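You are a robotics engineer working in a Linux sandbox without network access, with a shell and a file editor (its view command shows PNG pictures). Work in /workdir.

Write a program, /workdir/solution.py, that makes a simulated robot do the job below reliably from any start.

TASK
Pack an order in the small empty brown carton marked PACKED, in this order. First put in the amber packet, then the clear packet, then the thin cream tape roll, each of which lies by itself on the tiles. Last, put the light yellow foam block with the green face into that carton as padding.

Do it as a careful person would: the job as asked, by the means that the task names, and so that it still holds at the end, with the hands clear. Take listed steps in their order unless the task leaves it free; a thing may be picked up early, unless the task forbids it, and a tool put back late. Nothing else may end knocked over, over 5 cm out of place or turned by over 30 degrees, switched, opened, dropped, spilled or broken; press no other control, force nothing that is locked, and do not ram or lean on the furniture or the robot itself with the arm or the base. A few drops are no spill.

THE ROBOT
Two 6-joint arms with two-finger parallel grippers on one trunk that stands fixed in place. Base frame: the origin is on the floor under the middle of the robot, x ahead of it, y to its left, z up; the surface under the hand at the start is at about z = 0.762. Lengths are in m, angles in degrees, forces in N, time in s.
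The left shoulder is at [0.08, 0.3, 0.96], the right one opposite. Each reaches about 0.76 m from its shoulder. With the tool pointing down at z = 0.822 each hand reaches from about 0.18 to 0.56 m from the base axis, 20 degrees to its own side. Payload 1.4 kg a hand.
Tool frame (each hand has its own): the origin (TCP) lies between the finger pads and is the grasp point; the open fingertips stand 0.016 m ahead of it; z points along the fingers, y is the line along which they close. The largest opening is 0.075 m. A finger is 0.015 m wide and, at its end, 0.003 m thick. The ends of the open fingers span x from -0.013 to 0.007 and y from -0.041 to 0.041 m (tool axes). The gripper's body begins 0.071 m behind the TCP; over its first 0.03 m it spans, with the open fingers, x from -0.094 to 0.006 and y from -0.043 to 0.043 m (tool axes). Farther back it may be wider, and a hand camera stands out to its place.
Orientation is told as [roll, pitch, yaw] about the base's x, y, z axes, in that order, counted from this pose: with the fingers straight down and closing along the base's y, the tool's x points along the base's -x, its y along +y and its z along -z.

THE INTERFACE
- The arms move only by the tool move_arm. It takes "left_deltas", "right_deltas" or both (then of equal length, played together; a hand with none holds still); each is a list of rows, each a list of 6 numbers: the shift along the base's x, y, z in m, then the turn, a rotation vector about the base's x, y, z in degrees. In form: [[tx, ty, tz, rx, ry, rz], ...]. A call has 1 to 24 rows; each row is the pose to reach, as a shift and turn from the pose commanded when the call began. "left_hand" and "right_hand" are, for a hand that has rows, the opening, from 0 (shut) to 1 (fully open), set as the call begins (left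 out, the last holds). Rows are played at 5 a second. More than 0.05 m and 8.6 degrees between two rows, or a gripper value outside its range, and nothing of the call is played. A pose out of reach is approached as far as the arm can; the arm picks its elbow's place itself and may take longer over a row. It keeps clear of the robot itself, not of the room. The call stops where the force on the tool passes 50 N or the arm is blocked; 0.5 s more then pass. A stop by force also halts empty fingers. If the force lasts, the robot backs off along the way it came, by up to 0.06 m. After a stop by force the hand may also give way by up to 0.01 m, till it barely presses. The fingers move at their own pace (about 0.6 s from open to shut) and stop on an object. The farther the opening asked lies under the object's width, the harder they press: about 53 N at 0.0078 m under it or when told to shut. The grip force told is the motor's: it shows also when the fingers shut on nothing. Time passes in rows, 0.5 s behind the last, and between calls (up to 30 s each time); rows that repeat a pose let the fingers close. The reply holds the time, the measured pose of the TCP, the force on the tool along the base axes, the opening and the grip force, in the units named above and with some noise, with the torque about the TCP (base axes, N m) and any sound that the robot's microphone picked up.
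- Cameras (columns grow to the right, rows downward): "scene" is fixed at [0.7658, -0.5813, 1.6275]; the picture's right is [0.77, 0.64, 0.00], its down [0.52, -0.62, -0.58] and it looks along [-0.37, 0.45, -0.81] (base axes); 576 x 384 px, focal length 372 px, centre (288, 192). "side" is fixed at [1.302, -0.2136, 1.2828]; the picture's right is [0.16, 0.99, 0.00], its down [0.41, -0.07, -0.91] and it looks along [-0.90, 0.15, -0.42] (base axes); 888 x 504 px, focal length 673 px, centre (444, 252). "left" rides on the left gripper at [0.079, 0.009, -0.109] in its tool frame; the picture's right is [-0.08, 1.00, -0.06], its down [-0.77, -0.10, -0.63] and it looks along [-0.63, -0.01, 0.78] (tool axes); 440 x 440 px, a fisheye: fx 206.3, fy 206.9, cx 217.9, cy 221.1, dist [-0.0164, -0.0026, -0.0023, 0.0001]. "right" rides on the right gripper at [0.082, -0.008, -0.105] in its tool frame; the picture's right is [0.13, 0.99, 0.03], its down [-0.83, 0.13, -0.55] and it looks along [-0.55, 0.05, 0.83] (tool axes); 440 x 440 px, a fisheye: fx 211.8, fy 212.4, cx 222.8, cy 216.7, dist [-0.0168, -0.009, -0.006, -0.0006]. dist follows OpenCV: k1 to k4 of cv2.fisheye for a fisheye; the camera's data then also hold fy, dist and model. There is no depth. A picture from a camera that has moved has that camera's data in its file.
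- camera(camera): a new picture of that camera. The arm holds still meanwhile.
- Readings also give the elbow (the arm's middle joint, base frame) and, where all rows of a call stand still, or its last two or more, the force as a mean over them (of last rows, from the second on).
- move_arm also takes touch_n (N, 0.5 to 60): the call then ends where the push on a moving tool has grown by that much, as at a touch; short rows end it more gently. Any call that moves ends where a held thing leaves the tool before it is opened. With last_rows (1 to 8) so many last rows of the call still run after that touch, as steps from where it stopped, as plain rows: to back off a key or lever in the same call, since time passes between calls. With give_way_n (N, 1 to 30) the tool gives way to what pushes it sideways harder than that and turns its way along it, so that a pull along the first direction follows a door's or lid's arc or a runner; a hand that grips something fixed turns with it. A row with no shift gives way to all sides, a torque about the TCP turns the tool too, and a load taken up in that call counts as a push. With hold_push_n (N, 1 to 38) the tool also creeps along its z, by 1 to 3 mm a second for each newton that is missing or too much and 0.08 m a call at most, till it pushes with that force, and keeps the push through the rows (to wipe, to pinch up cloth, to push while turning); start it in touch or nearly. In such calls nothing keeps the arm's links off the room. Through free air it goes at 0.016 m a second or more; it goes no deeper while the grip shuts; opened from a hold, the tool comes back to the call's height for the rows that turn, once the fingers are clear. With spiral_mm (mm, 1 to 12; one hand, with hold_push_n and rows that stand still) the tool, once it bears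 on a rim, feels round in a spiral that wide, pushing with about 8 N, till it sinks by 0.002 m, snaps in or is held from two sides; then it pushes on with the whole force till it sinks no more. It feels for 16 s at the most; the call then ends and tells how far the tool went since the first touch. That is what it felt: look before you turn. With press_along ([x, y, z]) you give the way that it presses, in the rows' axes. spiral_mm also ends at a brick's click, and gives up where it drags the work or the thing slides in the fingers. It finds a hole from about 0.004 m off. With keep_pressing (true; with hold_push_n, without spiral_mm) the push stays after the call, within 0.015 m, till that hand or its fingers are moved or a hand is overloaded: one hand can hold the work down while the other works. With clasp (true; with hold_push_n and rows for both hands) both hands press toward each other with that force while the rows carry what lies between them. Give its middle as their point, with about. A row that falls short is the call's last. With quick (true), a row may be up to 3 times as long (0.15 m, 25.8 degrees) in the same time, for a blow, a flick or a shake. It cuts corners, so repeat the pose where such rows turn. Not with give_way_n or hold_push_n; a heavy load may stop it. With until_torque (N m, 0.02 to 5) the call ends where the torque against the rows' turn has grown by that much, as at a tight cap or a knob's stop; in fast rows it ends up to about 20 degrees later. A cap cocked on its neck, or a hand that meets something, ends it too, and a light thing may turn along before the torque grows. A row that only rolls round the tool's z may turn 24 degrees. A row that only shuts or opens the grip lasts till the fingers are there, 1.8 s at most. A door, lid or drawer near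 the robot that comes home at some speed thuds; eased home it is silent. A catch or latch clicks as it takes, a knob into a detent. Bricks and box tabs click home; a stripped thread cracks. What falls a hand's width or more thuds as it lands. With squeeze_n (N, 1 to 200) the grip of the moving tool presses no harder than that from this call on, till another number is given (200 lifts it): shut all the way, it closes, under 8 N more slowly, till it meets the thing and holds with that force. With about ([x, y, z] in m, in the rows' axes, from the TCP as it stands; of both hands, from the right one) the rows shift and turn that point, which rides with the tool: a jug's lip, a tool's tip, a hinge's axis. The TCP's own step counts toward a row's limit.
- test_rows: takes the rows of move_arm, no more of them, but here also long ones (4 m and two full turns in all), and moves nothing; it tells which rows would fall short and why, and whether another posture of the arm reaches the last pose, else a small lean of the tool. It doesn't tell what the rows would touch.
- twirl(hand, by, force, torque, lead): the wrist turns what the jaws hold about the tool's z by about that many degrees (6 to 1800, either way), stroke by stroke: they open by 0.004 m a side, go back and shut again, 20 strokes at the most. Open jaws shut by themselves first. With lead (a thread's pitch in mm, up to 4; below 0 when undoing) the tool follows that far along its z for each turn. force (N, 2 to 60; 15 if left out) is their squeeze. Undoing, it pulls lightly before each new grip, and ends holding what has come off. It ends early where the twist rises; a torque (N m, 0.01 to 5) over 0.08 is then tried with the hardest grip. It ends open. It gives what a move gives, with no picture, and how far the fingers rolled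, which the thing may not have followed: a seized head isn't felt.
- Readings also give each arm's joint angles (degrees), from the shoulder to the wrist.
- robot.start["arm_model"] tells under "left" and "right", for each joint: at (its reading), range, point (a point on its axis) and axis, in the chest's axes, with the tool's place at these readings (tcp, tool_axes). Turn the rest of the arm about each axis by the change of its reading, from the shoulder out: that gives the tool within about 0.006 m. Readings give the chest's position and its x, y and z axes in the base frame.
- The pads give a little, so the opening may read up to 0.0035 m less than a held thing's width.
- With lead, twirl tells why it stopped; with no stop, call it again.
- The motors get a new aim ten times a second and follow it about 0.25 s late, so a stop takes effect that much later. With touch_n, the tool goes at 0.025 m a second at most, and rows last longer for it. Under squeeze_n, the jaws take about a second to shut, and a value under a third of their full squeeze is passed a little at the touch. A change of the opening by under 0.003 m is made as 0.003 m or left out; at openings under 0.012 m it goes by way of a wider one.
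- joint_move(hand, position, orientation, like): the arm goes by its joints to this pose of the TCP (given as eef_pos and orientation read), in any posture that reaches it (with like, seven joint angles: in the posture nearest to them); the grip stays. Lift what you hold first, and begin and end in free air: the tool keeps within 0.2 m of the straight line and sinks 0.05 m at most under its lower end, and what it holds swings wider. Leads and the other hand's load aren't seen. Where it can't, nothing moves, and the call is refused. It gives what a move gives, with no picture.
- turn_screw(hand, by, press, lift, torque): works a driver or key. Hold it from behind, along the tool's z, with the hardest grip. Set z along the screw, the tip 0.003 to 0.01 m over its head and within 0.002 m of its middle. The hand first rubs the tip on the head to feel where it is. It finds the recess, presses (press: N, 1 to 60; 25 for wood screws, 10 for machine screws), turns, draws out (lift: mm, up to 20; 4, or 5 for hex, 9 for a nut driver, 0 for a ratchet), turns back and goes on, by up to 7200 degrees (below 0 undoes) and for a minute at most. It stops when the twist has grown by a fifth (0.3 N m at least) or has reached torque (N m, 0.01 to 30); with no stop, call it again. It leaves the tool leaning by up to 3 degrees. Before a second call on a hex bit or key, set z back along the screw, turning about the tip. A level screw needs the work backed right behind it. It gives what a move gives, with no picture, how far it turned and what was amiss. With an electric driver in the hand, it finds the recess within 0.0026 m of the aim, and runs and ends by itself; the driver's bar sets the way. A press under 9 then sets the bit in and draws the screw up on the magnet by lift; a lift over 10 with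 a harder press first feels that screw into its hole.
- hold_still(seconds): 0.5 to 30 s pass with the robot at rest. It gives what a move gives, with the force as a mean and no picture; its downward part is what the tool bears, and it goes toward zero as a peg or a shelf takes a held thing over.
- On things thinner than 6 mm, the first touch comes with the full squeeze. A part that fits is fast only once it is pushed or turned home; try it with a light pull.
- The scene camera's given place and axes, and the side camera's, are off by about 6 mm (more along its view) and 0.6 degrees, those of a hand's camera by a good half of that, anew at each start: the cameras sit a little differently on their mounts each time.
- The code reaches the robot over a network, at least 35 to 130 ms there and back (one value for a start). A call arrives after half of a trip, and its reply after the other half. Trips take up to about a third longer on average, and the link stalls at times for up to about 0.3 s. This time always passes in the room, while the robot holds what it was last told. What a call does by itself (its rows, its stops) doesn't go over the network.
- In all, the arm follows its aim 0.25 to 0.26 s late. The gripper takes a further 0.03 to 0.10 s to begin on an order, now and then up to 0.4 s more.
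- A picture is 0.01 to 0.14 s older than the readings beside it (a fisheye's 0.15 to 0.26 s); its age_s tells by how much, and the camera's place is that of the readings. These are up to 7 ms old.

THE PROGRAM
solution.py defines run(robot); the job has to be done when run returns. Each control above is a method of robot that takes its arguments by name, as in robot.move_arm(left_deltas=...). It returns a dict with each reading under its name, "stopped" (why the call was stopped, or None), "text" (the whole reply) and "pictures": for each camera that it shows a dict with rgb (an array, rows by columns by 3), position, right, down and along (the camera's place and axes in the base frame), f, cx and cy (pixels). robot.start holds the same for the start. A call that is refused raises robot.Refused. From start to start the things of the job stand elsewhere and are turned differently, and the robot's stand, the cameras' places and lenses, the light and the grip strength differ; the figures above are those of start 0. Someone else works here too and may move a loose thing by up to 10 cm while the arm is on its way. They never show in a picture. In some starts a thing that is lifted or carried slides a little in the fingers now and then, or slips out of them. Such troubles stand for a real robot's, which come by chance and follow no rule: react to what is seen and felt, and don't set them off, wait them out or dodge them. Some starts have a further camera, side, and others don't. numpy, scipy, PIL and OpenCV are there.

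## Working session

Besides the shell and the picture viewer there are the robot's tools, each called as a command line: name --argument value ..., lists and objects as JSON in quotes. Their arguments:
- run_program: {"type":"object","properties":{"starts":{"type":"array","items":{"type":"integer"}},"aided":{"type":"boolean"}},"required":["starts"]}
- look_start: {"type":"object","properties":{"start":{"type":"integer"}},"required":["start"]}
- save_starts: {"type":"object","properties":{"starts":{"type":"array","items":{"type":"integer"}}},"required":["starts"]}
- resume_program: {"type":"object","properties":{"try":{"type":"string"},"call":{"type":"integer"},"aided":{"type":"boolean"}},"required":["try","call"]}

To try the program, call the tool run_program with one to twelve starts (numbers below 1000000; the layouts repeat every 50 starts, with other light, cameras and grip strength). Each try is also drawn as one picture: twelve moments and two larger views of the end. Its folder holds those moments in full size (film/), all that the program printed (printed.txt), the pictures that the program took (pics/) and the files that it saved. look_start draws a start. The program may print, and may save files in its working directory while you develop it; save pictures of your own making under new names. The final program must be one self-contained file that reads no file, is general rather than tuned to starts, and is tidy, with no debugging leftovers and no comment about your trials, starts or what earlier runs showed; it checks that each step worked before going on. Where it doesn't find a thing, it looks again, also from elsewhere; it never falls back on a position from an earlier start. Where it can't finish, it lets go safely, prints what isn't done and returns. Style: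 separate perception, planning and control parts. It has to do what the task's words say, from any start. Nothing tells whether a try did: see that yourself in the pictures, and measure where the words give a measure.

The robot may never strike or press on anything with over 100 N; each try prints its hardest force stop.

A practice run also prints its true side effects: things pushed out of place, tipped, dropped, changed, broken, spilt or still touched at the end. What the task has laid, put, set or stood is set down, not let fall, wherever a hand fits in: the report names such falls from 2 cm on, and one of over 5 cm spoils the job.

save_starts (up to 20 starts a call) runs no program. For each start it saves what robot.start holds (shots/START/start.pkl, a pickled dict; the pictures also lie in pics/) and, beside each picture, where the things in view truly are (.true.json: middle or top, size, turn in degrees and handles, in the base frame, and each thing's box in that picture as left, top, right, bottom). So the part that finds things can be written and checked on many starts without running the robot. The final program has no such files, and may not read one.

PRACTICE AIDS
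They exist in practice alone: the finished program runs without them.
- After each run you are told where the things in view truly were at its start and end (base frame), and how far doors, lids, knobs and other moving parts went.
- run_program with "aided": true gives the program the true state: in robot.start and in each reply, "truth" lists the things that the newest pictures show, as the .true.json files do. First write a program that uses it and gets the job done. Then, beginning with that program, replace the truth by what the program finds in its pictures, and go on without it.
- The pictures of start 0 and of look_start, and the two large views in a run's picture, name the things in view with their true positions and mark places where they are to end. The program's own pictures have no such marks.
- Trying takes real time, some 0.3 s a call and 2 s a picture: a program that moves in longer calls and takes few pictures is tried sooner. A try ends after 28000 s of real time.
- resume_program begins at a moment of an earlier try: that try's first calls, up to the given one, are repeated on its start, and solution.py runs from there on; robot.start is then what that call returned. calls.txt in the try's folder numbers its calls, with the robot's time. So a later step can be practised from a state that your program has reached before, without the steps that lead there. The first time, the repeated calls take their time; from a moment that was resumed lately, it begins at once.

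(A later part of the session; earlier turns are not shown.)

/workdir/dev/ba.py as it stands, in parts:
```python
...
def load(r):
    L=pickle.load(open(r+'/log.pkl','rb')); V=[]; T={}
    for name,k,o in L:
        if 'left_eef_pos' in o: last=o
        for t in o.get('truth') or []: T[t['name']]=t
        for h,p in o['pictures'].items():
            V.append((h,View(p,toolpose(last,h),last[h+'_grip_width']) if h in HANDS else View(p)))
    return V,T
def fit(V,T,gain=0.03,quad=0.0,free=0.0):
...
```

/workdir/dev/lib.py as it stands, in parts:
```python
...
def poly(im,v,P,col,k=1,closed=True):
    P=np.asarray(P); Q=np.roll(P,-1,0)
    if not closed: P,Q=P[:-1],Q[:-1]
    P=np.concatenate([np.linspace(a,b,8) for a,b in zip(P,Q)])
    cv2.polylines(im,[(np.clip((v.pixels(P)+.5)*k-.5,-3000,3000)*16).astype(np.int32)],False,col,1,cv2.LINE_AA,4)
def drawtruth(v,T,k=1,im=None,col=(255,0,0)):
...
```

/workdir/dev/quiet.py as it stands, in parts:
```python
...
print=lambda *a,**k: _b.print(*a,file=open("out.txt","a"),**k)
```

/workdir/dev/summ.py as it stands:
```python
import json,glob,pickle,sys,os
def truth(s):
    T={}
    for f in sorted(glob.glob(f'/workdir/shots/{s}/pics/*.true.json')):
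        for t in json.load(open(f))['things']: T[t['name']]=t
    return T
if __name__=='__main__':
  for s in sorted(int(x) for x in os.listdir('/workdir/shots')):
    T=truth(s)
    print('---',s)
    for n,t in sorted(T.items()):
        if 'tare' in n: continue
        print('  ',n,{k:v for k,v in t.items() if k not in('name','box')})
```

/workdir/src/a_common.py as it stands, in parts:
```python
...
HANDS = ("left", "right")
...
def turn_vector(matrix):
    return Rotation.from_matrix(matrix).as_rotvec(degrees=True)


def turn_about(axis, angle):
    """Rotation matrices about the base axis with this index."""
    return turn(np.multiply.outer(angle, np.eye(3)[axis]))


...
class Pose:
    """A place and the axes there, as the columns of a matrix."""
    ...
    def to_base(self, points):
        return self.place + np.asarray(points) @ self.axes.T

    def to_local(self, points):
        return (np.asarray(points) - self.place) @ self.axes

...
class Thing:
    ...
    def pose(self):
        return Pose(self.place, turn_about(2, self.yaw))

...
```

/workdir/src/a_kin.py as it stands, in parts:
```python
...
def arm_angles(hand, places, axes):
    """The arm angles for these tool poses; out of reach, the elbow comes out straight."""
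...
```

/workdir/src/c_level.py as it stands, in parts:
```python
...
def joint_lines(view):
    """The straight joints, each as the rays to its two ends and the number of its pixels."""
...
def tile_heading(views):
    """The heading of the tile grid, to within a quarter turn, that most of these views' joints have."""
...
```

```bash
cd /workdir && cat dev/lib.py dev/explib.py dev/ba.py dev/mont.py dev/quiet.py
```

```text
import glob,sys,os,pickle,json,time
for _f in sorted(glob.glob('/workdir/src/[a-y]_*.py')):
    exec(compile(open(_f).read(),_f,'exec'))
from summ import truth
from mont import mont
np.set_printoptions(precision=1,suppress=True,linewidth=200)
def toolpose(o,h): return Pose(np.array(o[h+'_eef_pos']),Rotation.from_euler('xyz',o[h+'_orientation'],degrees=True).as_matrix()@TOOL_DOWN)
def startviews(s):
    d=pickle.load(open(f'/workdir/shots/{s}/start.pkl','rb'))
    return {c:View(p,toolpose(d,c) if c in HANDS else None) for c,p in d['pictures'].items()}
def shots(): return sorted(int(x) for x in os.listdir('/workdir/shots'))
def tyaw(t):
    if 'yaw' in t: return t['yaw']
    c=np.array(t['corners']); a=c[1]-c[0]+c[2]-c[3]; b=c[2]-c[1]+c[3]-c[0]
    if np.hypot(*b[:2])>np.hypot(*a[:2]): a=b
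    return np.degrees(np.arctan2(a[1],a[0]))
TN={AMBER:'amber tab packet',CLEAR:'clear tab packet',ROLL:'spare tape roll',FOAM:'sponge'}
def poly(im,v,P,col,k=1,closed=True):
    P=np.asarray(P); Q=np.roll(P,-1,0)
    if not closed: P,Q=P[:-1],Q[:-1]
    P=np.concatenate([np.linspace(a,b,8) for a,b in zip(P,Q)])
    cv2.polylines(im,[(np.clip((v.pixels(P)+.5)*k-.5,-3000,3000)*16).astype(np.int32)],False,col,1,cv2.LINE_AA,4)
def drawtruth(v,T,k=1,im=None,col=(255,0,0)):
    im=cv2.resize(v.rgb,None,fx=k,fy=k,interpolation=cv2.INTER_CUBIC) if im is None else im
    z0=T['dispatch carton']['foot_top_z'][0]
    for n,sz,z in [('dispatch carton',CARTON_SIZE,.1),('dispatch carton',CARTON_SIZE,0),('sponge',SIZE[FOAM],.032),(TN[AMBER],SIZE[AMBER],.005),(TN[CLEAR],SIZE[AMBER],.005),(TN[ROLL],None,.014)]:
        if n not in T: continue
        t=T[n]; P=Pose(np.r_[t['centre'][:2],z0+z],turn_about(2,tyaw(t)))
        L=heading(np.arange(0,360,15.))*.0465 if sz is None else np.array([[1,1,0],[1,-1,0],[-1,-1,0],[-1,1,0]])*sz/2
        poly(im,v,P.to_base(L),col,k)
    return im
def truethings(T):
    c=T['dispatch carton']; z0=c['foot_top_z'][0]
    o={CARTON:Thing(CARTON,np.r_[c['centre'][:2],z0],c['yaw'],CARTON_SIZE)}
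    for n in ORDER:
        if TN[n] in T: t=T[TN[n]]; o[n]=Thing(n,np.r_[t['centre'][:2],z0],tyaw(t),SIZE[n])
    return o
def skew_axes(h,t):
    az,sh,el,pi=arm_angles(h,t.place,t.axes)[:4]
    A=turn_about(2,az)@turn_about(1,sh+el+pi-180)
    return np.stack([UP,A[:,1],A[:,0],-t.axes[:,2]],1)
def runviews(r,verbose=False):
    L=pickle.load(open(r+'/log.pkl','rb')); last=None; T={}
    yaw=tile_heading([View(p) for c,p in L[0][2]['pictures'].items() if c not in HANDS])
    S={h:[np.zeros(4),np.diag([1.,4,1.5,4])**2] for h in HANDS}
    for i,(name,k,o) in enumerate(L):
        if 'left_eef_pos' in o: last=o
        for t in o.get('truth') or []: T[t['name']]=t
        for h,p in o['pictures'].items():
            if h not in HANDS: yield i,h,View(p),dict(T),last; continue
            t=toolpose(last,h); v=View(p,t,last[h+'_grip_width']); x,P=S[h]; J=skew_axes(h,t)
            m,C=J@x,J@P@J.T+np.eye(3)*0.6**2
            e,C2=hand_skew(v,yaw,m,C); K=P@J.T@np.linalg.inv(C)
            S[h]=[x+K@(e-m),P+K@(C2-C)@K.T]
            if verbose: print(h[0],S[h][0],e-m)
            v.correct(turn(e)); yield i,h,v,dict(T),last
import numpy as np, pickle
from scipy.spatial.transform import Rotation as Rot
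np.set_printoptions(precision=4,suppress=True,linewidth=200)
DOWN=np.diag([-1.,1,-1])
def RZ(a): return Rot.from_euler('z',a,degrees=True).as_matrix()
def toolR(o): return Rot.from_euler('xyz',o,degrees=True).as_matrix()@DOWN
def lean(az,t): return Rot.from_rotvec(np.radians(t)*np.array([np.sin(np.radians(az)),-np.cos(np.radians(az)),0])).as_matrix()
class X:
    def __init__(s,robot):
        s.r=robot; s.last=robot.start; s.log=[('start',{},robot.start)]
    def call(s,name,**k):
        o=getattr(s.r,name)(**k); s.log.append((name,k,o))
        if 'left_eef_pos' in o: s.last=o
        return o
    def pose(s,h): return np.array(s.last[h+'_eef_pos']),toolR(s.last[h+'_orientation'])
    def rows(s,h,p,R,step=0.03,ang=7):
        p0,R0=s.pose(h); d=np.array(p)-p0; w=np.degrees(Rot.from_matrix(R@R0.T).as_rotvec())
        n=int(max(1,np.ceil(max(np.linalg.norm(d)/step,np.linalg.norm(w)/ang))))
        return d,w,n
    def go(s,h,p,R,step=0.03,hand=None,hold=0,**k):
        d,w,n=s.rows(h,p,R,step); n=min(n,24-hold)
        rows=[[float(v) for v in np.r_[d,w]*min(i+1,n)/n] for i in range(n+hold)]
        k[h+'_deltas']=rows
        if hand is not None: k[h+'_hand']=hand
        o=s.call('move_arm',**k); s.show(h,p,R); return o
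    def rel(s,h,d,n=1,hand=None,**k):
        k[h+'_deltas']=[[float(v) for v in np.r_[d,0,0,0]*(i+1)/n] for i in range(n)]
        if hand is not None: k[h+'_hand']=hand
        o=s.call('move_arm',**k); print('rel',d,end=' '); s.show(h); return o
    def show(s,h,p=None,R=None):
        p1,R1=s.pose(h); o=s.last
        e='' if p is None else 'err %s %s'%(np.round((p1-p)*1000,1),np.round(np.degrees(Rot.from_matrix(R1@R.T).as_rotvec()),1))
        print(len(s.log)-1,'t',o['t'],h,p1,e,'F',o[h+'_ft_force'],'w',o[h+'_grip_width'],o[h+'_grasp_force'],o['stopped'],list(o['pictures']))
    def cam(s,*cs):
        for c in cs: o=s.call('camera',camera=c)
        return o
    def truth(s,n):
        for _,_,o in s.log[::-1]:
            for t in o.get('truth') or []:
                if t['name']==n: return t
    def save(s): pickle.dump(s.log,open('log.pkl','wb'))
from lib import *
def load(r):
    L=pickle.load(open(r+'/log.pkl','rb')); V=[]; T={}
    for name,k,o in L:
        if 'left_eef_pos' in o: last=o
        for t in o.get('truth') or []: T[t['name']]=t
        for h,p in o['pictures'].items():
            V.append((h,View(p,toolpose(last,h),last[h+'_grip_width']) if h in HANDS else View(p)))
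    return V,T
def fit(V,T,gain=0.03,quad=0.0,free=0.0):
    yaw0=tile_heading([v for h,v in V if h not in HANDS][:2]); z0=0.76
    HV=[(h,v) for h,v in V if h in HANDS]
    hi=np.array([HANDS.index(h) for h,v in HV]); Q=np.array([arm_angles(h,v.tool.place,v.tool.axes) for h,v in HV])
    Q0=np.array([Q[hi==k][0] for k in(0,1)]); first=[np.flatnonzero(hi==k)[0] for k in(0,1)]
    cam=np.array([v.tool.to_local(v.pose.place) for h,v in HV]); P0=np.array([v.tool.place for h,v in HV])
    vi,E,N=zip(*[(i,e@v.tool.axes,n) for i,(h,v) in enumerate(HV) for e,n in joint_lines(v)]); vi,E,N=map(np.array,(vi,E,N))
    sig=np.hypot(5/210/np.sqrt(N),np.radians(.25))
    foot=np.array([ARM_FOOT[h] for h,v in HV])-ARM_FOOT['left']
    sd=np.r_[1.,.015,np.tile([3,5,6,6,3,5.],2),np.full(12,gain),np.full(12,quad),np.full(Q.size if free else 0,free)]
    def poses(x):
        x=x*sd; d=Q-Q0[hi]
        q=Q+x[2:14].reshape(2,6)[hi]+x[14:26].reshape(2,6)[hi]*d+x[26:38].reshape(2,6)[hi]*d*d/57
        if free: q=q+x[38:].reshape(Q.shape)
        P,A=arm_pose('left',q); return P+foot,A
    def meas(x):
        P,A=poses(x); G=turn_about(2,yaw0+x[0]*sd[0]); z=z0+x[1]*sd[1]
        C=((P+np.einsum('nij,nj->ni',A,cam))@G)[vi]; R=E@A[vi].transpose(0,2,1)@G
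        h=(C[:,2]-z)[:,None,None]; dn=np.maximum(-R[...,2:],.05)
        hit=C[:,None,:2]+h*R[...,:2]/dn; s=sig[:,None,None]*h*np.hypot(R[...,:2],dn)/dn**2
        return P,hit,s,dn[...,0].min(1)
    x=np.zeros(len(sd)); I=np.arange(len(vi))
    for scale in (12,6,3,2,2):
        P,hit,s,dn=meas(x); d=np.abs(hit[:,0]-hit[:,1]); k=d.argmin(1); ok=(d.min(1)<.25*d.max(1))&(dn>.25)
        c=hit[I,:,k].mean(1); tab=ok&(hit[:,:,0].max(1)>.44)&(hit[:,:,0].min(1)<1.)&(np.abs(hit[:,:,1]).min(1)<.65)
        key=np.where(tab,c+10*k,99); o=np.argsort(key); lab=np.empty(len(I),int); lab[o]=np.cumsum(np.r_[0,np.diff(key[o])>.05])
        m0=np.array([np.median(c[lab==l]) for l in range(lab.max()+1)])
        def res(y):
            x=y[:len(sd)]; m=m0+y[len(sd):]*.01; P,hit,s,_=meas(x); hit,s=hit[I,:,k],s[I,:,k]; w=s**-2
            r1=((hit[:,0]-hit[:,1])/np.hypot(*s.T))[ok]; r2=(((hit*w).sum(1)/w.sum(1)-m[lab])*np.sqrt(w.sum(1)))[tab]
            r=np.r_[r1,r2]; res.r=(r1,r2)
            return np.r_[r/np.sqrt(1+(r/scale)**2),x,(P-P0)[first].ravel()/.003,y[len(sd):]*.1]
        y=optimize.least_squares(res,np.r_[x,m0*0],max_nfev=12).x; x=y[:len(sd)]
    r=res(y)
    print('gain',gain,'quad',quad,'free',free,'cost %.0f'%(r@r),'n',ok.sum(),tab.sum(),'pct',np.percentile(np.abs(res.r[0]),(50,75,90)),np.percentile(np.abs(res.r[1]),(50,75,90)),'z err %.1f'%(1000*(z0+x[1]*sd[1]-T['dispatch carton']['foot_top_z'][0])))
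    return x*sd,poses(x),HV,[(int(k[lab==l][0]),round(float(m0[l]),3),int((lab==l).sum())) for l in range(lab.max())],P0
if __name__=='__main__':
  for r in sys.argv[1:]:
    V,T=load(r); print(r)
    fit(V,T,1e-6,1e-6); fit(V,T,.03,.02); fit(V,T,.03,1e-6,.3)
    x,(P,A),HV,M,P0=fit(V,T,.03,1e-6); print(x[2:14],x[14:26]*100); print(M); print('max tcp err',np.abs(P-P0).max(0)*1000)
  tiles=[]
  for (h,v),p,a in zip(HV,P,A):
    t2=Pose(p,a); v.pose=Pose(t2.to_base(v.tool.to_local(v.pose.place)),a@v.tool.axes.T@v.pose.axes); tiles.append(drawtruth(v,T)[:330])
  cv2.imwrite('m.png',np.vstack([np.hstack([tiles[i] for i in row]) for row in ((4,5,6,10),(14,15,19,21))])[...,::-1])
import sys
from PIL import Image, ImageDraw
def mont(files,out,cols=4,size=440,crop=None):
    rows=(len(files)+cols-1)//cols
    M=Image.new('RGB',(cols*size,rows*size))
    for i,f in enumerate(files):
        im=Image.open(f) if isinstance(f,str) else Image.fromarray(f)
        if crop: im=im.crop(crop)
        s=size/max(im.size); im=im.resize((int(im.size[0]*s),int(im.size[1]*s)),Image.BICUBIC)
        if isinstance(f,str): ImageDraw.Draw(im).text((2,2),f.split('/')[-1],fill=(255,0,0))
        M.paste(im,((i%cols)*size,(i//cols)*size))
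    M.save(out)
if __name__=='__main__':
    mont(sys.argv[4:],'/workdir/dev/m.png',int(sys.argv[1]),int(sys.argv[2]),eval(sys.argv[3]))
import builtins as _b
print=lambda *a,**k: _b.print(*a,file=open("out.txt","a"),**k)
```

View /workdir/start0/pics/000_scene.png

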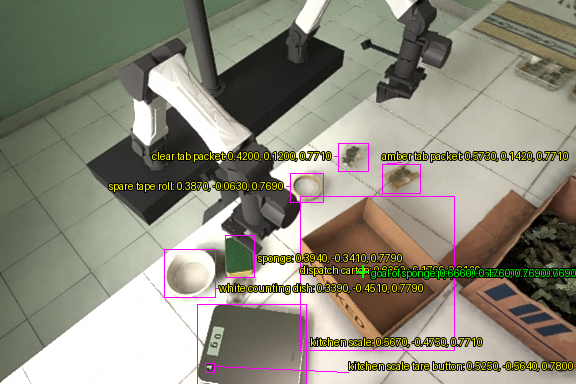

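View /workdir/dev/m.png

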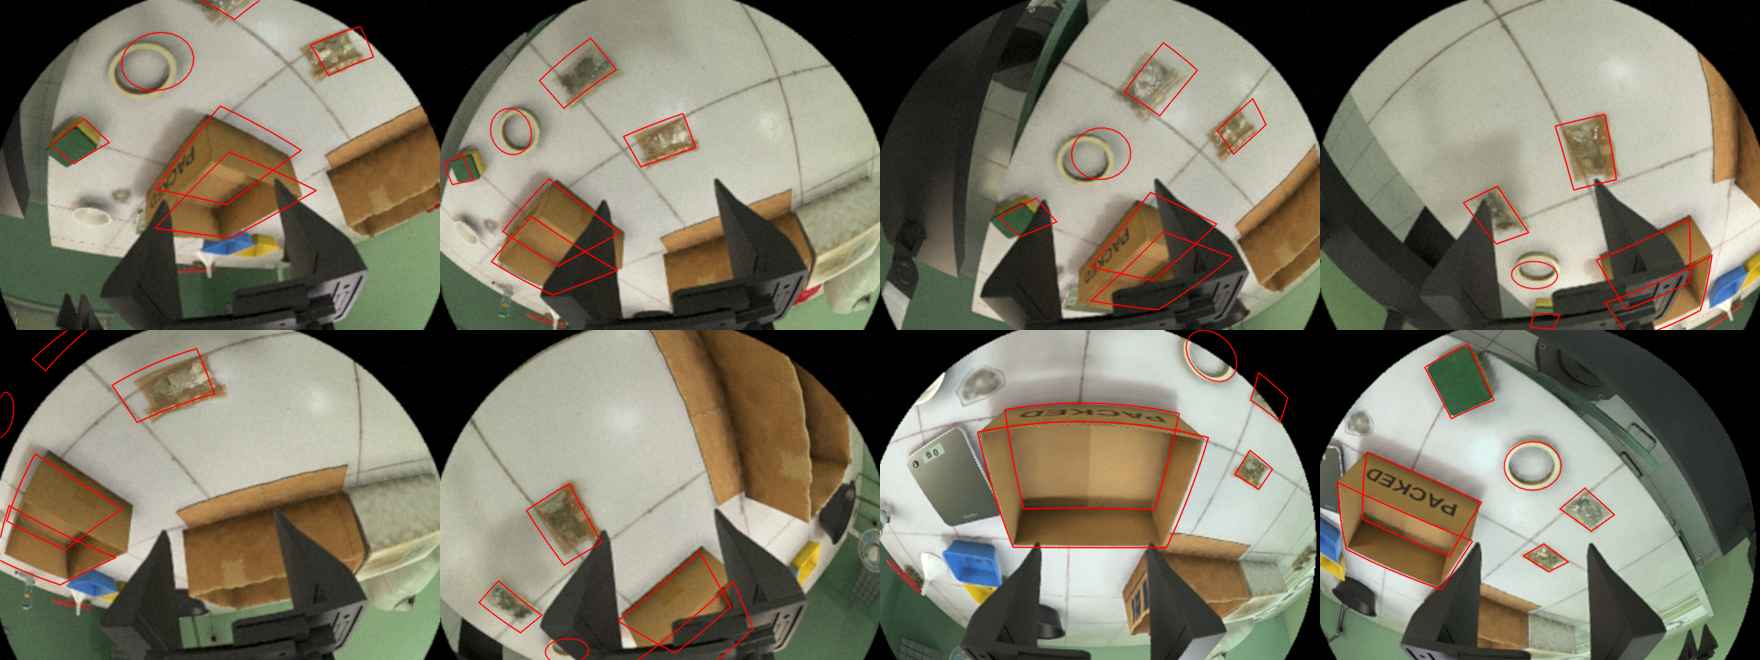

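View /workdir/dev/m0.png

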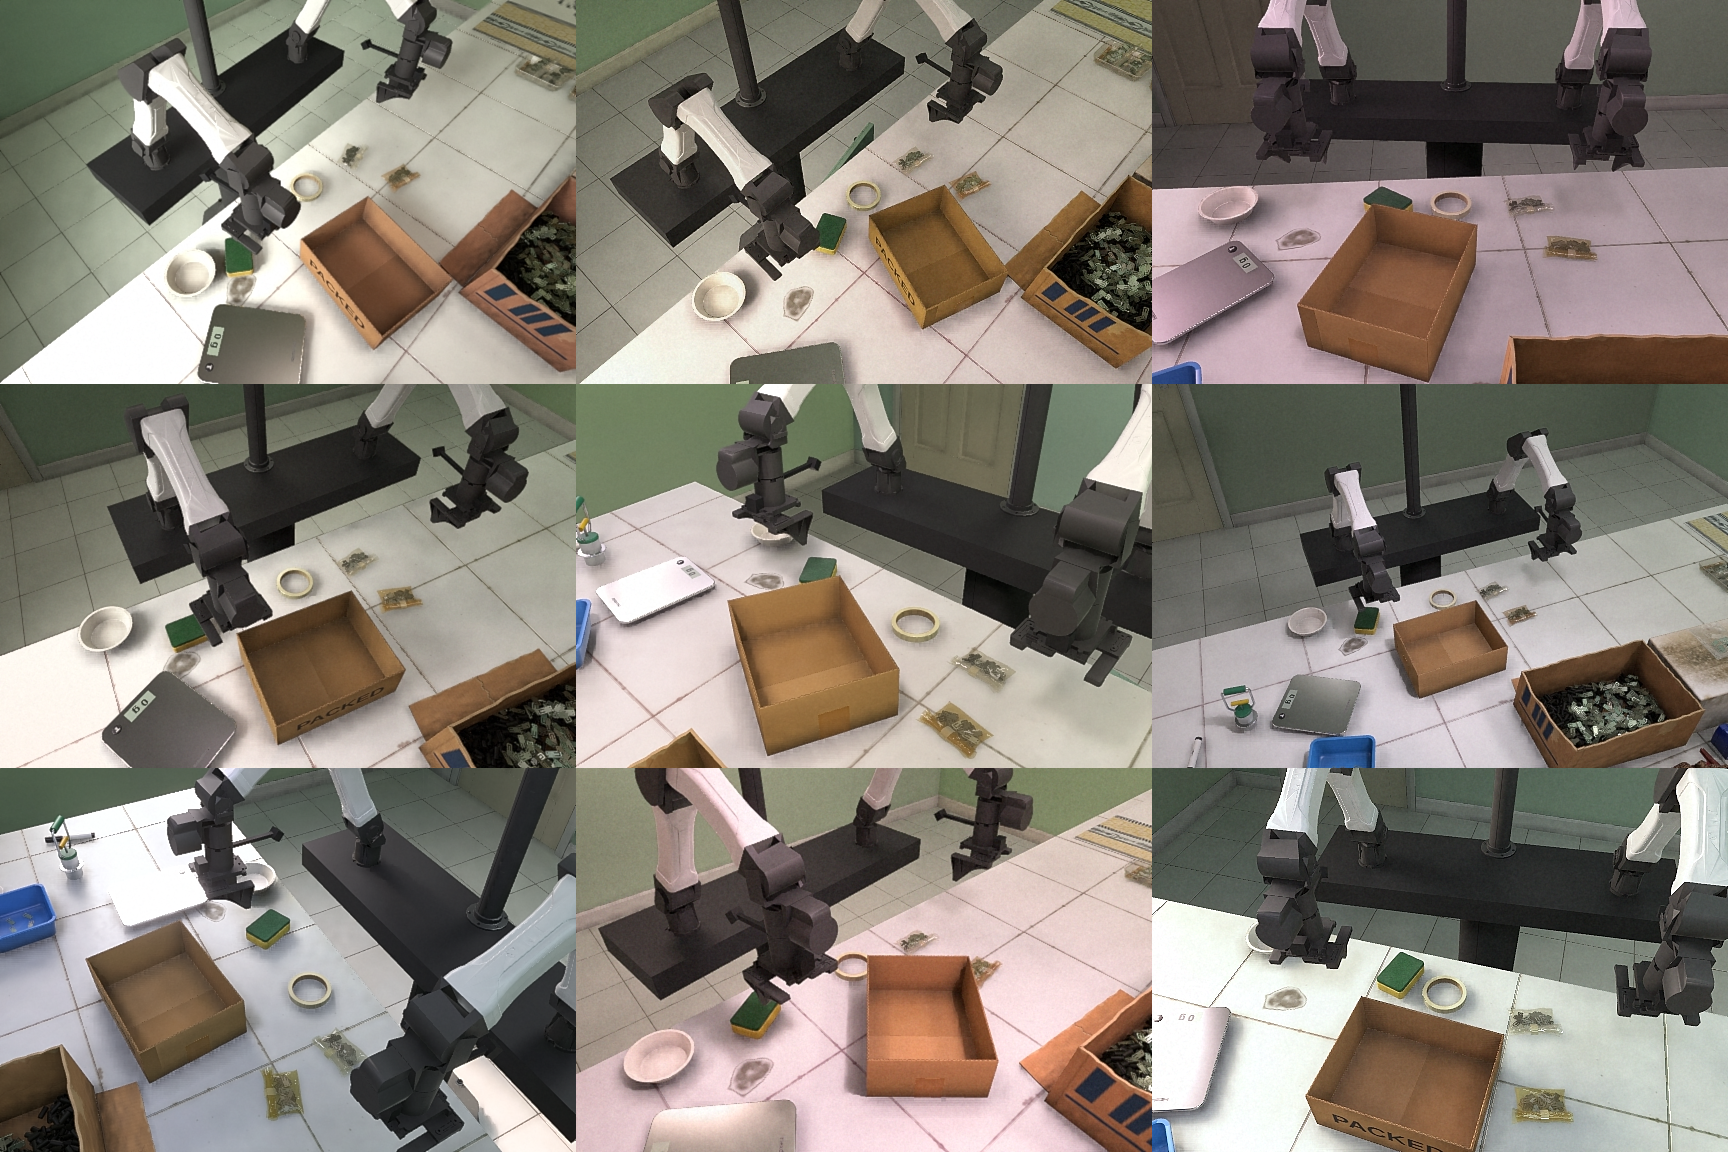

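```bash
cd /workdir && cat dev/e3.py dev/e4.py dev/t_lag.py dev/t_plan.py dev/summ.py; python3 - <<'E'
import pickle
d=pickle.load(open('/workdir/shots/0/start.pkl','rb'))
print(d.keys()); print(d['arm_model'])
E
```

```text
def run(robot):
    x=X(robot)
    try: body(x,robot)
    finally: x.save()
def swing(x,h,goal):
    P,A=swing_path(h,Pose(*x.pose(h)),goal); p0,R0=x.pose(h)
    for i in range(0,len(P),20):
        rows=np.c_[P[i:i+20]-p0,turn_vector(A[i:i+20]@R0.T)]
        x.call('move_arm',**{h+'_deltas':rows.tolist()+[rows[-1].tolist()]})
        p0,R0=P[i:i+20][-1],A[i:i+20][-1]
    x.show(h,goal.place,goal.axes)
def body(x,robot):
    for h in HANDS: swing(x,h,rest_pose(h)); x.cam(h)
    x.cam('scene')
    for h in HANDS:
        sg=-1 if h=='left' else 1
        for n in ('dispatch carton','amber tab packet' if h=='left' else 'sponge','spare tape roll'):
            c=np.array(x.truth(n)['centre']); c[2]=0.76
            swing(x,h,lookout_pose(h,c)); x.cam(h)
        for az,r,z,lean,side,roll in [(20,.3,.98,0,0,0),(20,.3,.98,0,0,90),(20,.3,.98,0,0,-90),(20,.46,.94,0,0,-90),(20,.44,.94,0,0,0),(20,.46,.94,0,0,90),(20,.6,.98,35,0,90),(20,.58,.98,35,0,0),(20,.6,.98,35,0,-90),(20,.45,.98,15,20,0),(20,.45,.98,15,-20,0)]:
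            az*=sg
            swing(x,h,Pose(np.r_[(ARM_FOOT[h]+r*heading(float(az)))[:2],z],tool_axes(float(az),float(lean),float(side),float(roll)))); x.cam(h)
        swing(x,h,rest_pose(h)); x.cam(h)
def run(robot):
    x=X(robot)
    try: body(x,robot)
    finally: x.save()
def swing(x,h,goal):
    P,A=swing_path(h,Pose(*x.pose(h)),goal); p0,R0=x.pose(h)
    for i in range(0,len(P),20):
        rows=np.c_[P[i:i+20]-p0,turn_vector(A[i:i+20]@R0.T)]
        x.call('move_arm',**{h+'_deltas':rows.tolist()+[rows[-1].tolist()]})
        p0,R0=P[i:i+20][-1],A[i:i+20][-1]
    x.show(h,goal.place,goal.axes)
def body(x,robot):
    def P(h,az,r=.42,z=1.0,lean=20.,roll=0.):
        az*=-1. if h=='left' else 1.
        return Pose(np.r_[(ARM_FOOT[h]+r*heading(az))[:2],z],tool_axes(az,lean,0.,roll))
    for h in HANDS: swing(x,h,rest_pose(h))
    for h in HANDS:
        for via in (P(h,20),P(h,60),P(h,45,z=1.08,lean=30.),P(h,45,z=.94,lean=10.)):
            swing(x,h,via); swing(x,h,P(h,45)); x.cam(h); x.call('hold_still',seconds=1.0); x.cam(h)
        swing(x,h,rest_pose(h))
from lib import *
L=pickle.load(open(sys.argv[1]+'/log.pkl','rb')); ref={}
for name,k,o in L[1:]:
    if 'left_eef_pos' in o: last=o
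    for h,p in o['pictures'].items():
        v=View(p,toolpose(last,h)); az=-45. if h=='left' else 45.
        F=Pose(np.r_[(ARM_FOOT[h]+.42*heading(az))[:2],.757],turn_about(2,az))
        g=np.stack([*np.meshgrid(np.arange(-.15,.15,.001),np.arange(-.25,.25,.001)),np.zeros((500,300))],-1); px=v.pixels(F.to_base(g))
        im=blurred(sample(v.colour.mean(-1),px),3); im=np.clip(im-blurred(im,12),-.05,.05); m=shrunk(sample(v.usable&(v.colour.mean(-1)>v.white.mean()-.6),px)>.5,1).astype(np.uint8)
        ref.setdefault(h,im)
        best=max((cv2.findTransformECC(ref[h],im,np.array([[1,0,0],[0,1,d]],np.float32),cv2.MOTION_TRANSLATION,(3,100,1e-5),m,5) for d in (-15,0,15)),key=lambda r:r[0])
        print(h,last[h+'_joint angles'],p['age_s'],'shift radial/lateral mm',best[1][:,2],'%.2f'%best[0])
from lib import *
for s in range(20):
    W=truethings(truth(s)); C=W[CARTON]; packed=[]; o=f'{s:2d} '; t0=time.time()
    for i,n in enumerate(ORDER):
        o+=' |'+n[0]
        L=None
        for h in (HANDS if n in PACKETS else ['right']):
            G=plan_grips(h,W[n],C,[W[m] for m in ORDER[i+1:]])
            if G: L=load_of(W[n],G[0].pose)
            o+=' '+h[0].upper()+(' g%.1f'%G[0].cost if G else ' g--')
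            if L is None: continue
            P=plan_packing(h,L,C,packed)
            if P:
                gap=room(carried(hand_points(L.release),P.pose.place[None],P.pose.axes[None]),[C])[0]
                o+=' p%.1f/%d/%d'%(P.cost,np.degrees(np.arccos(-P.pose.axes[2,2])),gap*1000)
            else: o+=' p--'
        if P and L: packed.append(L.put_down(P.pose,P.rest))
    print(o,'%.0fs'%(time.time()-t0))
import json,glob,pickle,sys,os
def truth(s):
    T={}
    for f in sorted(glob.glob(f'/workdir/shots/{s}/pics/*.true.json')):
        for t in json.load(open(f))['things']: T[t['name']]=t
    return T
if __name__=='__main__':
  for s in sorted(int(x) for x in os.listdir('/workdir/shots')):
    T=truth(s)
    print('---',s)
    for n,t in sorted(T.items()):
        if 'tare' in n: continue
        print('  ',n,{k:v for k,v in t.items() if k not in('name','box')})
dict_keys(['stopped', 'text', 't', 'left_eef_pos', 'left_orientation', 'left_ft_force', 'left_torque', 'left_grip_width', 'left_grasp_force', 'left_joint angles', 'left_elbow', 'right_eef_pos', 'right_orientation', 'right_ft_force', 'right_torque', 'right_grip_width', 'right_grasp_force', 'right_joint angles', 'right_elbow', 'chest position', 'chest axes', 'pictures', 'arm_model'])
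{'left': {'at': [-0.23, 26.82, 0.0, 93.33, 60.03, 89.58, -0.27], 'range': [[-148.0, 173.0], [-88.0, 118.0], [0.0, 0.0], [2.0, 175.0], [-88.0, 88.0], [2.0, 178.0], [-118.0, 118.0]], 'point': [[0.06, 0.3, -0.0409], [0.08, 0.3001, 0.0], [0.08, 0.3001, 0.0], [0.1991, 0.3005, 0.2356], [0.4411, 0.3015, 0.1644], [0.4804, 0.3017, 0.0903], [0.4408, 0.3013, 0.0551]], 'axis': [[0.0, 0.0, -1.0], [-0.004, 1.0, 0.0], [0.0, 0.0, 0.0], [-0.004, 1.0, 0.0], [-0.004, 1.0, 0.0], [1.0, 0.004, -0.0031], [0.003, 0.0073, 1.0]], 'slides': [False, False, False, False, False, False, False], 'tcp': [0.3964, 0.3003, -0.0757], 'tool_axes': [[-1.0, 0.0007, 0.003], [0.0007, 1.0, -0.0073], [-0.003, -0.0073, -1.0]]}, 'right': {'at': [-0.23, 26.79, 0.0, 93.37, 59.92, 90.38, -0.27], 'range': [[-148.0, 173.0], [-88.0, 118.0], [0.0, 0.0], [2.0, 175.0], [-88.0, 88.0], [2.0, 178.0], [-118.0, 118.0]], 'point': [[0.06, -0.3, -0.0409], [0.08, -0.3001, 0.0], [0.08, -0.3001, 0.0], [0.199, -0.3005, 0.2357], [0.441, -0.3015, 0.1645], [0.4804, -0.3017, 0.0904], [0.4408, -0.3017, 0.0552]], 'axis': [[0.0, 0.0, 1.0], [0.0039, 1.0, 0.0], [0.0, 0.0, 0.0], [0.0039, 1.0, 0.0], [0.0039, 1.0, 0.0], [-1.0, 0.0039, 0.0014], [-0.0015, -0.0066, -1.0]], 'slides': [False, False, False, False, False, False, False], 'tcp': [0.3966, -0.3026, -0.0758], 'tool_axes': [[-1.0, -0.0007, 0.0015], [-0.0007, 1.0, -0.0066], [-0.0015, -0.0066, -1.0]]}}
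```

```bash
cd /workdir/dev && python3 ba.py ../runs/004_start6 2>&1 | tail -8; python3 ba.py ../runs/004_start11 2>&1 | tail -8; python3 ba.py ../runs/004_start10 2>&1 | tail -8
```

```text
../runs/004_start6
gain 1e-06 quad 1e-06 free 0.0 cost 394 n 209 136 pct [0.5 1.1 3. ] [1.2 2.6 6.3] z err -3.0
gain 0.03 quad 0.02 free 0.0 cost 323 n 208 143 pct [0.5 1.2 3.1] [0.6 1.6 5.9] z err -1.4
gain 0.03 quad 1e-06 free 0.3 cost 262 n 210 144 pct [0.3 0.8 3.1] [0.3 0.5 3.6] z err -1.8
gain 0.03 quad 1e-06 free 0.0 cost 332 n 208 140 pct [0.5 1.2 3.3] [0.8 1.7 6.3] z err -1.5
[-0.1 -3.2  3.3 -5.5  1.2  1.9 -0.4 -1.9  2.6 -3.7  0.2 -3.5] [-0.2  1.4 -1.5 -1.2 -1.4  0.1 -0.   1.  -1.  -0.6 -0.7 -0.2]
[(0, 0.513, 31), (0, 0.831, 17), (1, -0.542, 3), (1, -0.421, 8), (1, -0.242, 21), (1, 0.061, 32), (1, 0.356, 23), (1, 0.652, 5)]
max tcp err [12.6  5.2 15.8]
../runs/004_start11
gain 1e-06 quad 1e-06 free 0.0 cost 190 n 157 99 pct [0.3 0.7 1.5] [0.8 1.7 4. ] z err -6.0
gain 0.03 quad 0.02 free 0.0 cost 165 n 157 99 pct [0.3 0.6 1.6] [0.5 1.3 4.3] z err -6.0
gain 0.03 quad 1e-06 free 0.3 cost 124 n 157 99 pct [0.2 0.4 1.5] [0.2 0.5 0.7] z err -4.4
gain 0.03 quad 1e-06 free 0.0 cost 171 n 157 99 pct [0.3 0.6 1.5] [0.5 1.6 3.9] z err -6.0
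[-0.  -1.   1.2 -0.8  1.1  5.2 -0.5 -1.2  1.7 -1.5 -0.4 -7.2] [-0.2  0.8 -1.  -0.9 -0.8 -0.2  0.5 -0.7 -1.1 -0.3 -0.4 -0.1]
[(0, 0.55, 32), (0, 0.877, 7), (1, -0.465, 3), (1, -0.161, 20), (1, 0.143, 19), (1, 0.447, 18)]
max tcp err [5.9 6.  5.2]
../runs/004_start10
gain 1e-06 quad 1e-06 free 0.0 cost 319 n 186 117 pct [0.4 1.  2.3] [ 1.1  3.7 11.3] z err -7.2
gain 0.03 quad 0.02 free 0.0 cost 280 n 185 116 pct [0.4 0.9 1.8] [0.8 2.4 8.3] z err -8.8
gain 0.03 quad 1e-06 free 0.3 cost 237 n 186 117 pct [0.3 0.6 1.9] [0.3 0.7 7.4] z err -8.7
gain 0.03 quad 1e-06 free 0.0 cost 302 n 185 116 pct [0.4 1.  2.1] [0.9 3.  9.6] z err -8.5
[ 0.9  6.2 -9.3 10.7 -0.6  0.  -0.5  0.4  1.1 -1.8  0.4 -2.3] [ 0.5 -2.2 -2.5 -2.2  0.1 -0.4  0.3  1.2  0.9 -0.7  0.8 -0.1]
[(0, 0.508, 27), (0, 0.856, 16), (1, -0.548, 4), (1, -0.24, 15), (1, 0.065, 31), (1, 0.366, 23)]
max tcp err [23.8 14.8 28.4]
```

```bash
cd /workdir/dev && cat > t_res.py <<'E'
from ba import *
V,T=load('../runs/004_start10')
x,(P,A),HV,M,P0=fit(V,T,.03,1e-6)
yaw0=tile_heading([v for h,v in V if h not in HANDS][:2]); G=turn_about(2,yaw0+x[0]); z=T['dispatch carton']['foot_top_z'][0]
print(yaw0,x[0])
tiles=[]
for i,((h,v),p,a) in enumerate(zip(HV,P,A)):
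    q=arm_angles(h,v.tool.place,v.tool.axes)
    print(i,h,q,v.tool.to_local(v.pose.place)*1000,turn_vector(v.tool.axes.T@v.pose.axes))
    t2=Pose(p,a); v.pose=Pose(t2.to_base(v.tool.to_local(v.pose.place)),a@v.tool.axes.T@v.pose.axes)
    if i in (4,5,6):
        im=drawtruth(v,T,1.5)
        for k,c,n in M:
            t=np.linspace(-.7,1,30); L=np.zeros((30,3)); L[:,k]=c; L[:,1-k]=t; L[:,2]=.76+x[1]
            poly(im,v,L@G.T,(0,0,255),1.5,False)
        for e,n in joint_lines(v): poly(im,v,v.pose.place+e,(0,255,0),1.5,False)
        tiles.append(im)
cv2.imwrite('m.png',np.hstack(tiles)[...,::-1])
E
python3 t_res.py
```

```text
gain 0.03 quad 1e-06 free 0.0 cost 302 n 185 116 pct [0.4 1.  2.1] [0.9 3.  9.6] z err -8.5
-4.399999999999423 -0.323484752826974
0 right [-0.3 26.7 93.3 59.9 -0.3  0.3] [  87.2   -1.9 -110.3] [-25.5 -26.3  87.4]
1 left [-0.1 26.6 93.6 59.6 -0.4 -0.3] [  76.8   12.8 -106.4] [-29.  -32.3  97.7]
2 left [28.1 -1.  95.3 70.6 -0.3 -0.9] [  77.1   12.6 -106.5] [-29.  -32.3  97.7]
3 right [-27.7  -1.7  96.9  69.8  -0.1  -0.2] [  87.3   -2.2 -110.2] [-25.5 -26.3  87.3]
4 left [-48.2  25.7  73.5  43.3   1.    1.5] [  77.    12.6 -106.3] [-28.9 -32.4  97.7]
5 left [-24.1  42.1  40.8  78.8  -0.2  -0.7] [  77.1   12.6 -106.2] [-29.  -32.4  97.7]
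6 left [-54.1  29.6  64.7  71.    0.    1.2] [  77.1   12.6 -106.5] [-29.  -32.3  97.7]
7 left [-20.3  15.9  85.2  78.3  -0.2  -0.8] [  77.2   12.8 -106.2] [-28.9 -32.4  97.7]
8 left [-11.4   6.6  97.2  76.6   0.2  81.4] [  77.3   12.7 -106.2] [-29.  -32.3  97.7]
9 left [-28.2   7.1  96.7  76.4  -0.1 -80.6] [  77.2   12.3 -106.3] [-29.  -32.4  97.7]
10 left [-25.3  45.4  49.5  79.2   0.2 -85.1] [  77.5   12.7 -106.4] [-29.  -32.4  97.7]
11 left [-18.3  48.5  47.4  79.1  -5.3  -2.5] [  77.    12.9 -106.5] [-28.9 -32.4  97.7]
12 left [-12.3  39.4  60.9  79.5  -5.9  82.9] [  76.9   12.7 -106.1] [-29.  -32.4  97.6]
13 left [-14.6  44.8  49.3  51.1  -2.8  85.9] [  76.9   13.1 -106.5] [-29.  -32.4  97.7]
14 left [-20.2  61.5  16.3  66.7   0.3   0.6] [  77.1   12.7 -106.4] [-29.  -32.4  97.7]
15 left [-25.   48.6  48.   49.5   3.2 -85.8] [  76.9   12.6 -106.3] [-29.  -32.4  97.6]
16 left [-27.5  43.3  46.1  79.2  22.6   7.4] [  77.1   12.6 -106.3] [-28.9 -32.4  97.7]
17 left [-13.   41.   49.4  77.2 -21.1  -6.6] [  76.8   12.5 -106.4] [-29.  -32.3  97.7]
18 left [28.1 -1.6 95.6 71.3 -0.6 -1.3] [  77.    12.9 -106.4] [-29.  -32.4  97.7]
19 right [ 4.7 37.1 49.  76.9  0.2 -0.4] [  87.3   -2.3 -110.4] [-25.6 -26.3  87.4]
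20 right [ 11.    0.3 100.   70.3   0.2   0.4] [  87.2   -2.  -110.5] [-25.5 -26.3  87.4]
21 right [36.5 -0.6 99.9 64.5  0.2  0.8] [  87.3   -2.  -110.6] [-25.5 -26.3  87.4]
22 right [20.4 14.8 86.9 77.2 -0.4 -0.1] [  87.5   -2.2 -110.4] [-25.5 -26.3  87.5]
23 right [28.3  7.8 96.7 75.9 -0.3 80.8] [  87.1   -2.2 -110.2] [-25.5 -26.3  87.4]
24 right [ 12.2   6.9  97.6  76.   -0.4 -81.1] [  87.1   -2.  -110.3] [-25.5 -26.4  87.4]
25 right [ 14.1  46.4  47.8  85.4  -0.2 -84.4] [  86.8   -2.  -110.5] [-25.5 -26.3  87.4]
26 right [ 16.9  49.8  41.7  87.9   0.1 -46.2] [  87.3   -2.2 -110.5] [-25.5 -26.3  87.3]
27 right [25.4 47.9 47.9 84.9 -0.1 84.8] [  87.3   -2.  -110.4] [-25.5 -26.3  87.4]
28 right [25.3 47.1 47.8 49.8 -2.8 85.8] [  87.1   -1.8 -110.3] [-25.5 -26.2  87.4]
29 right [20.8 59.7 18.6 66.7 -1.  10.4] [  87.3   -1.9 -110.2] [-25.5 -26.3  87.4]
30 right [ 15.1  48.5  46.7  50.7   2.4 -86.3] [  87.2   -2.2 -110.4] [-25.5 -26.3  87.3]
31 right [12.5 42.5 47.4 78.7 22.2  7.4] [  87.4   -1.9 -110.5] [-25.6 -26.3  87.4]
32 right [ 26.9  41.7  48.5  77.7 -20.7  -6.3] [  87.2   -2.  -110.3] [-25.5 -26.3  87.3]
33 right [-27.4  -2.3  95.6  71.1  -1.3  -1.2] [  86.9   -2.2 -110.5] [-25.5 -26.2  87.4]
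```

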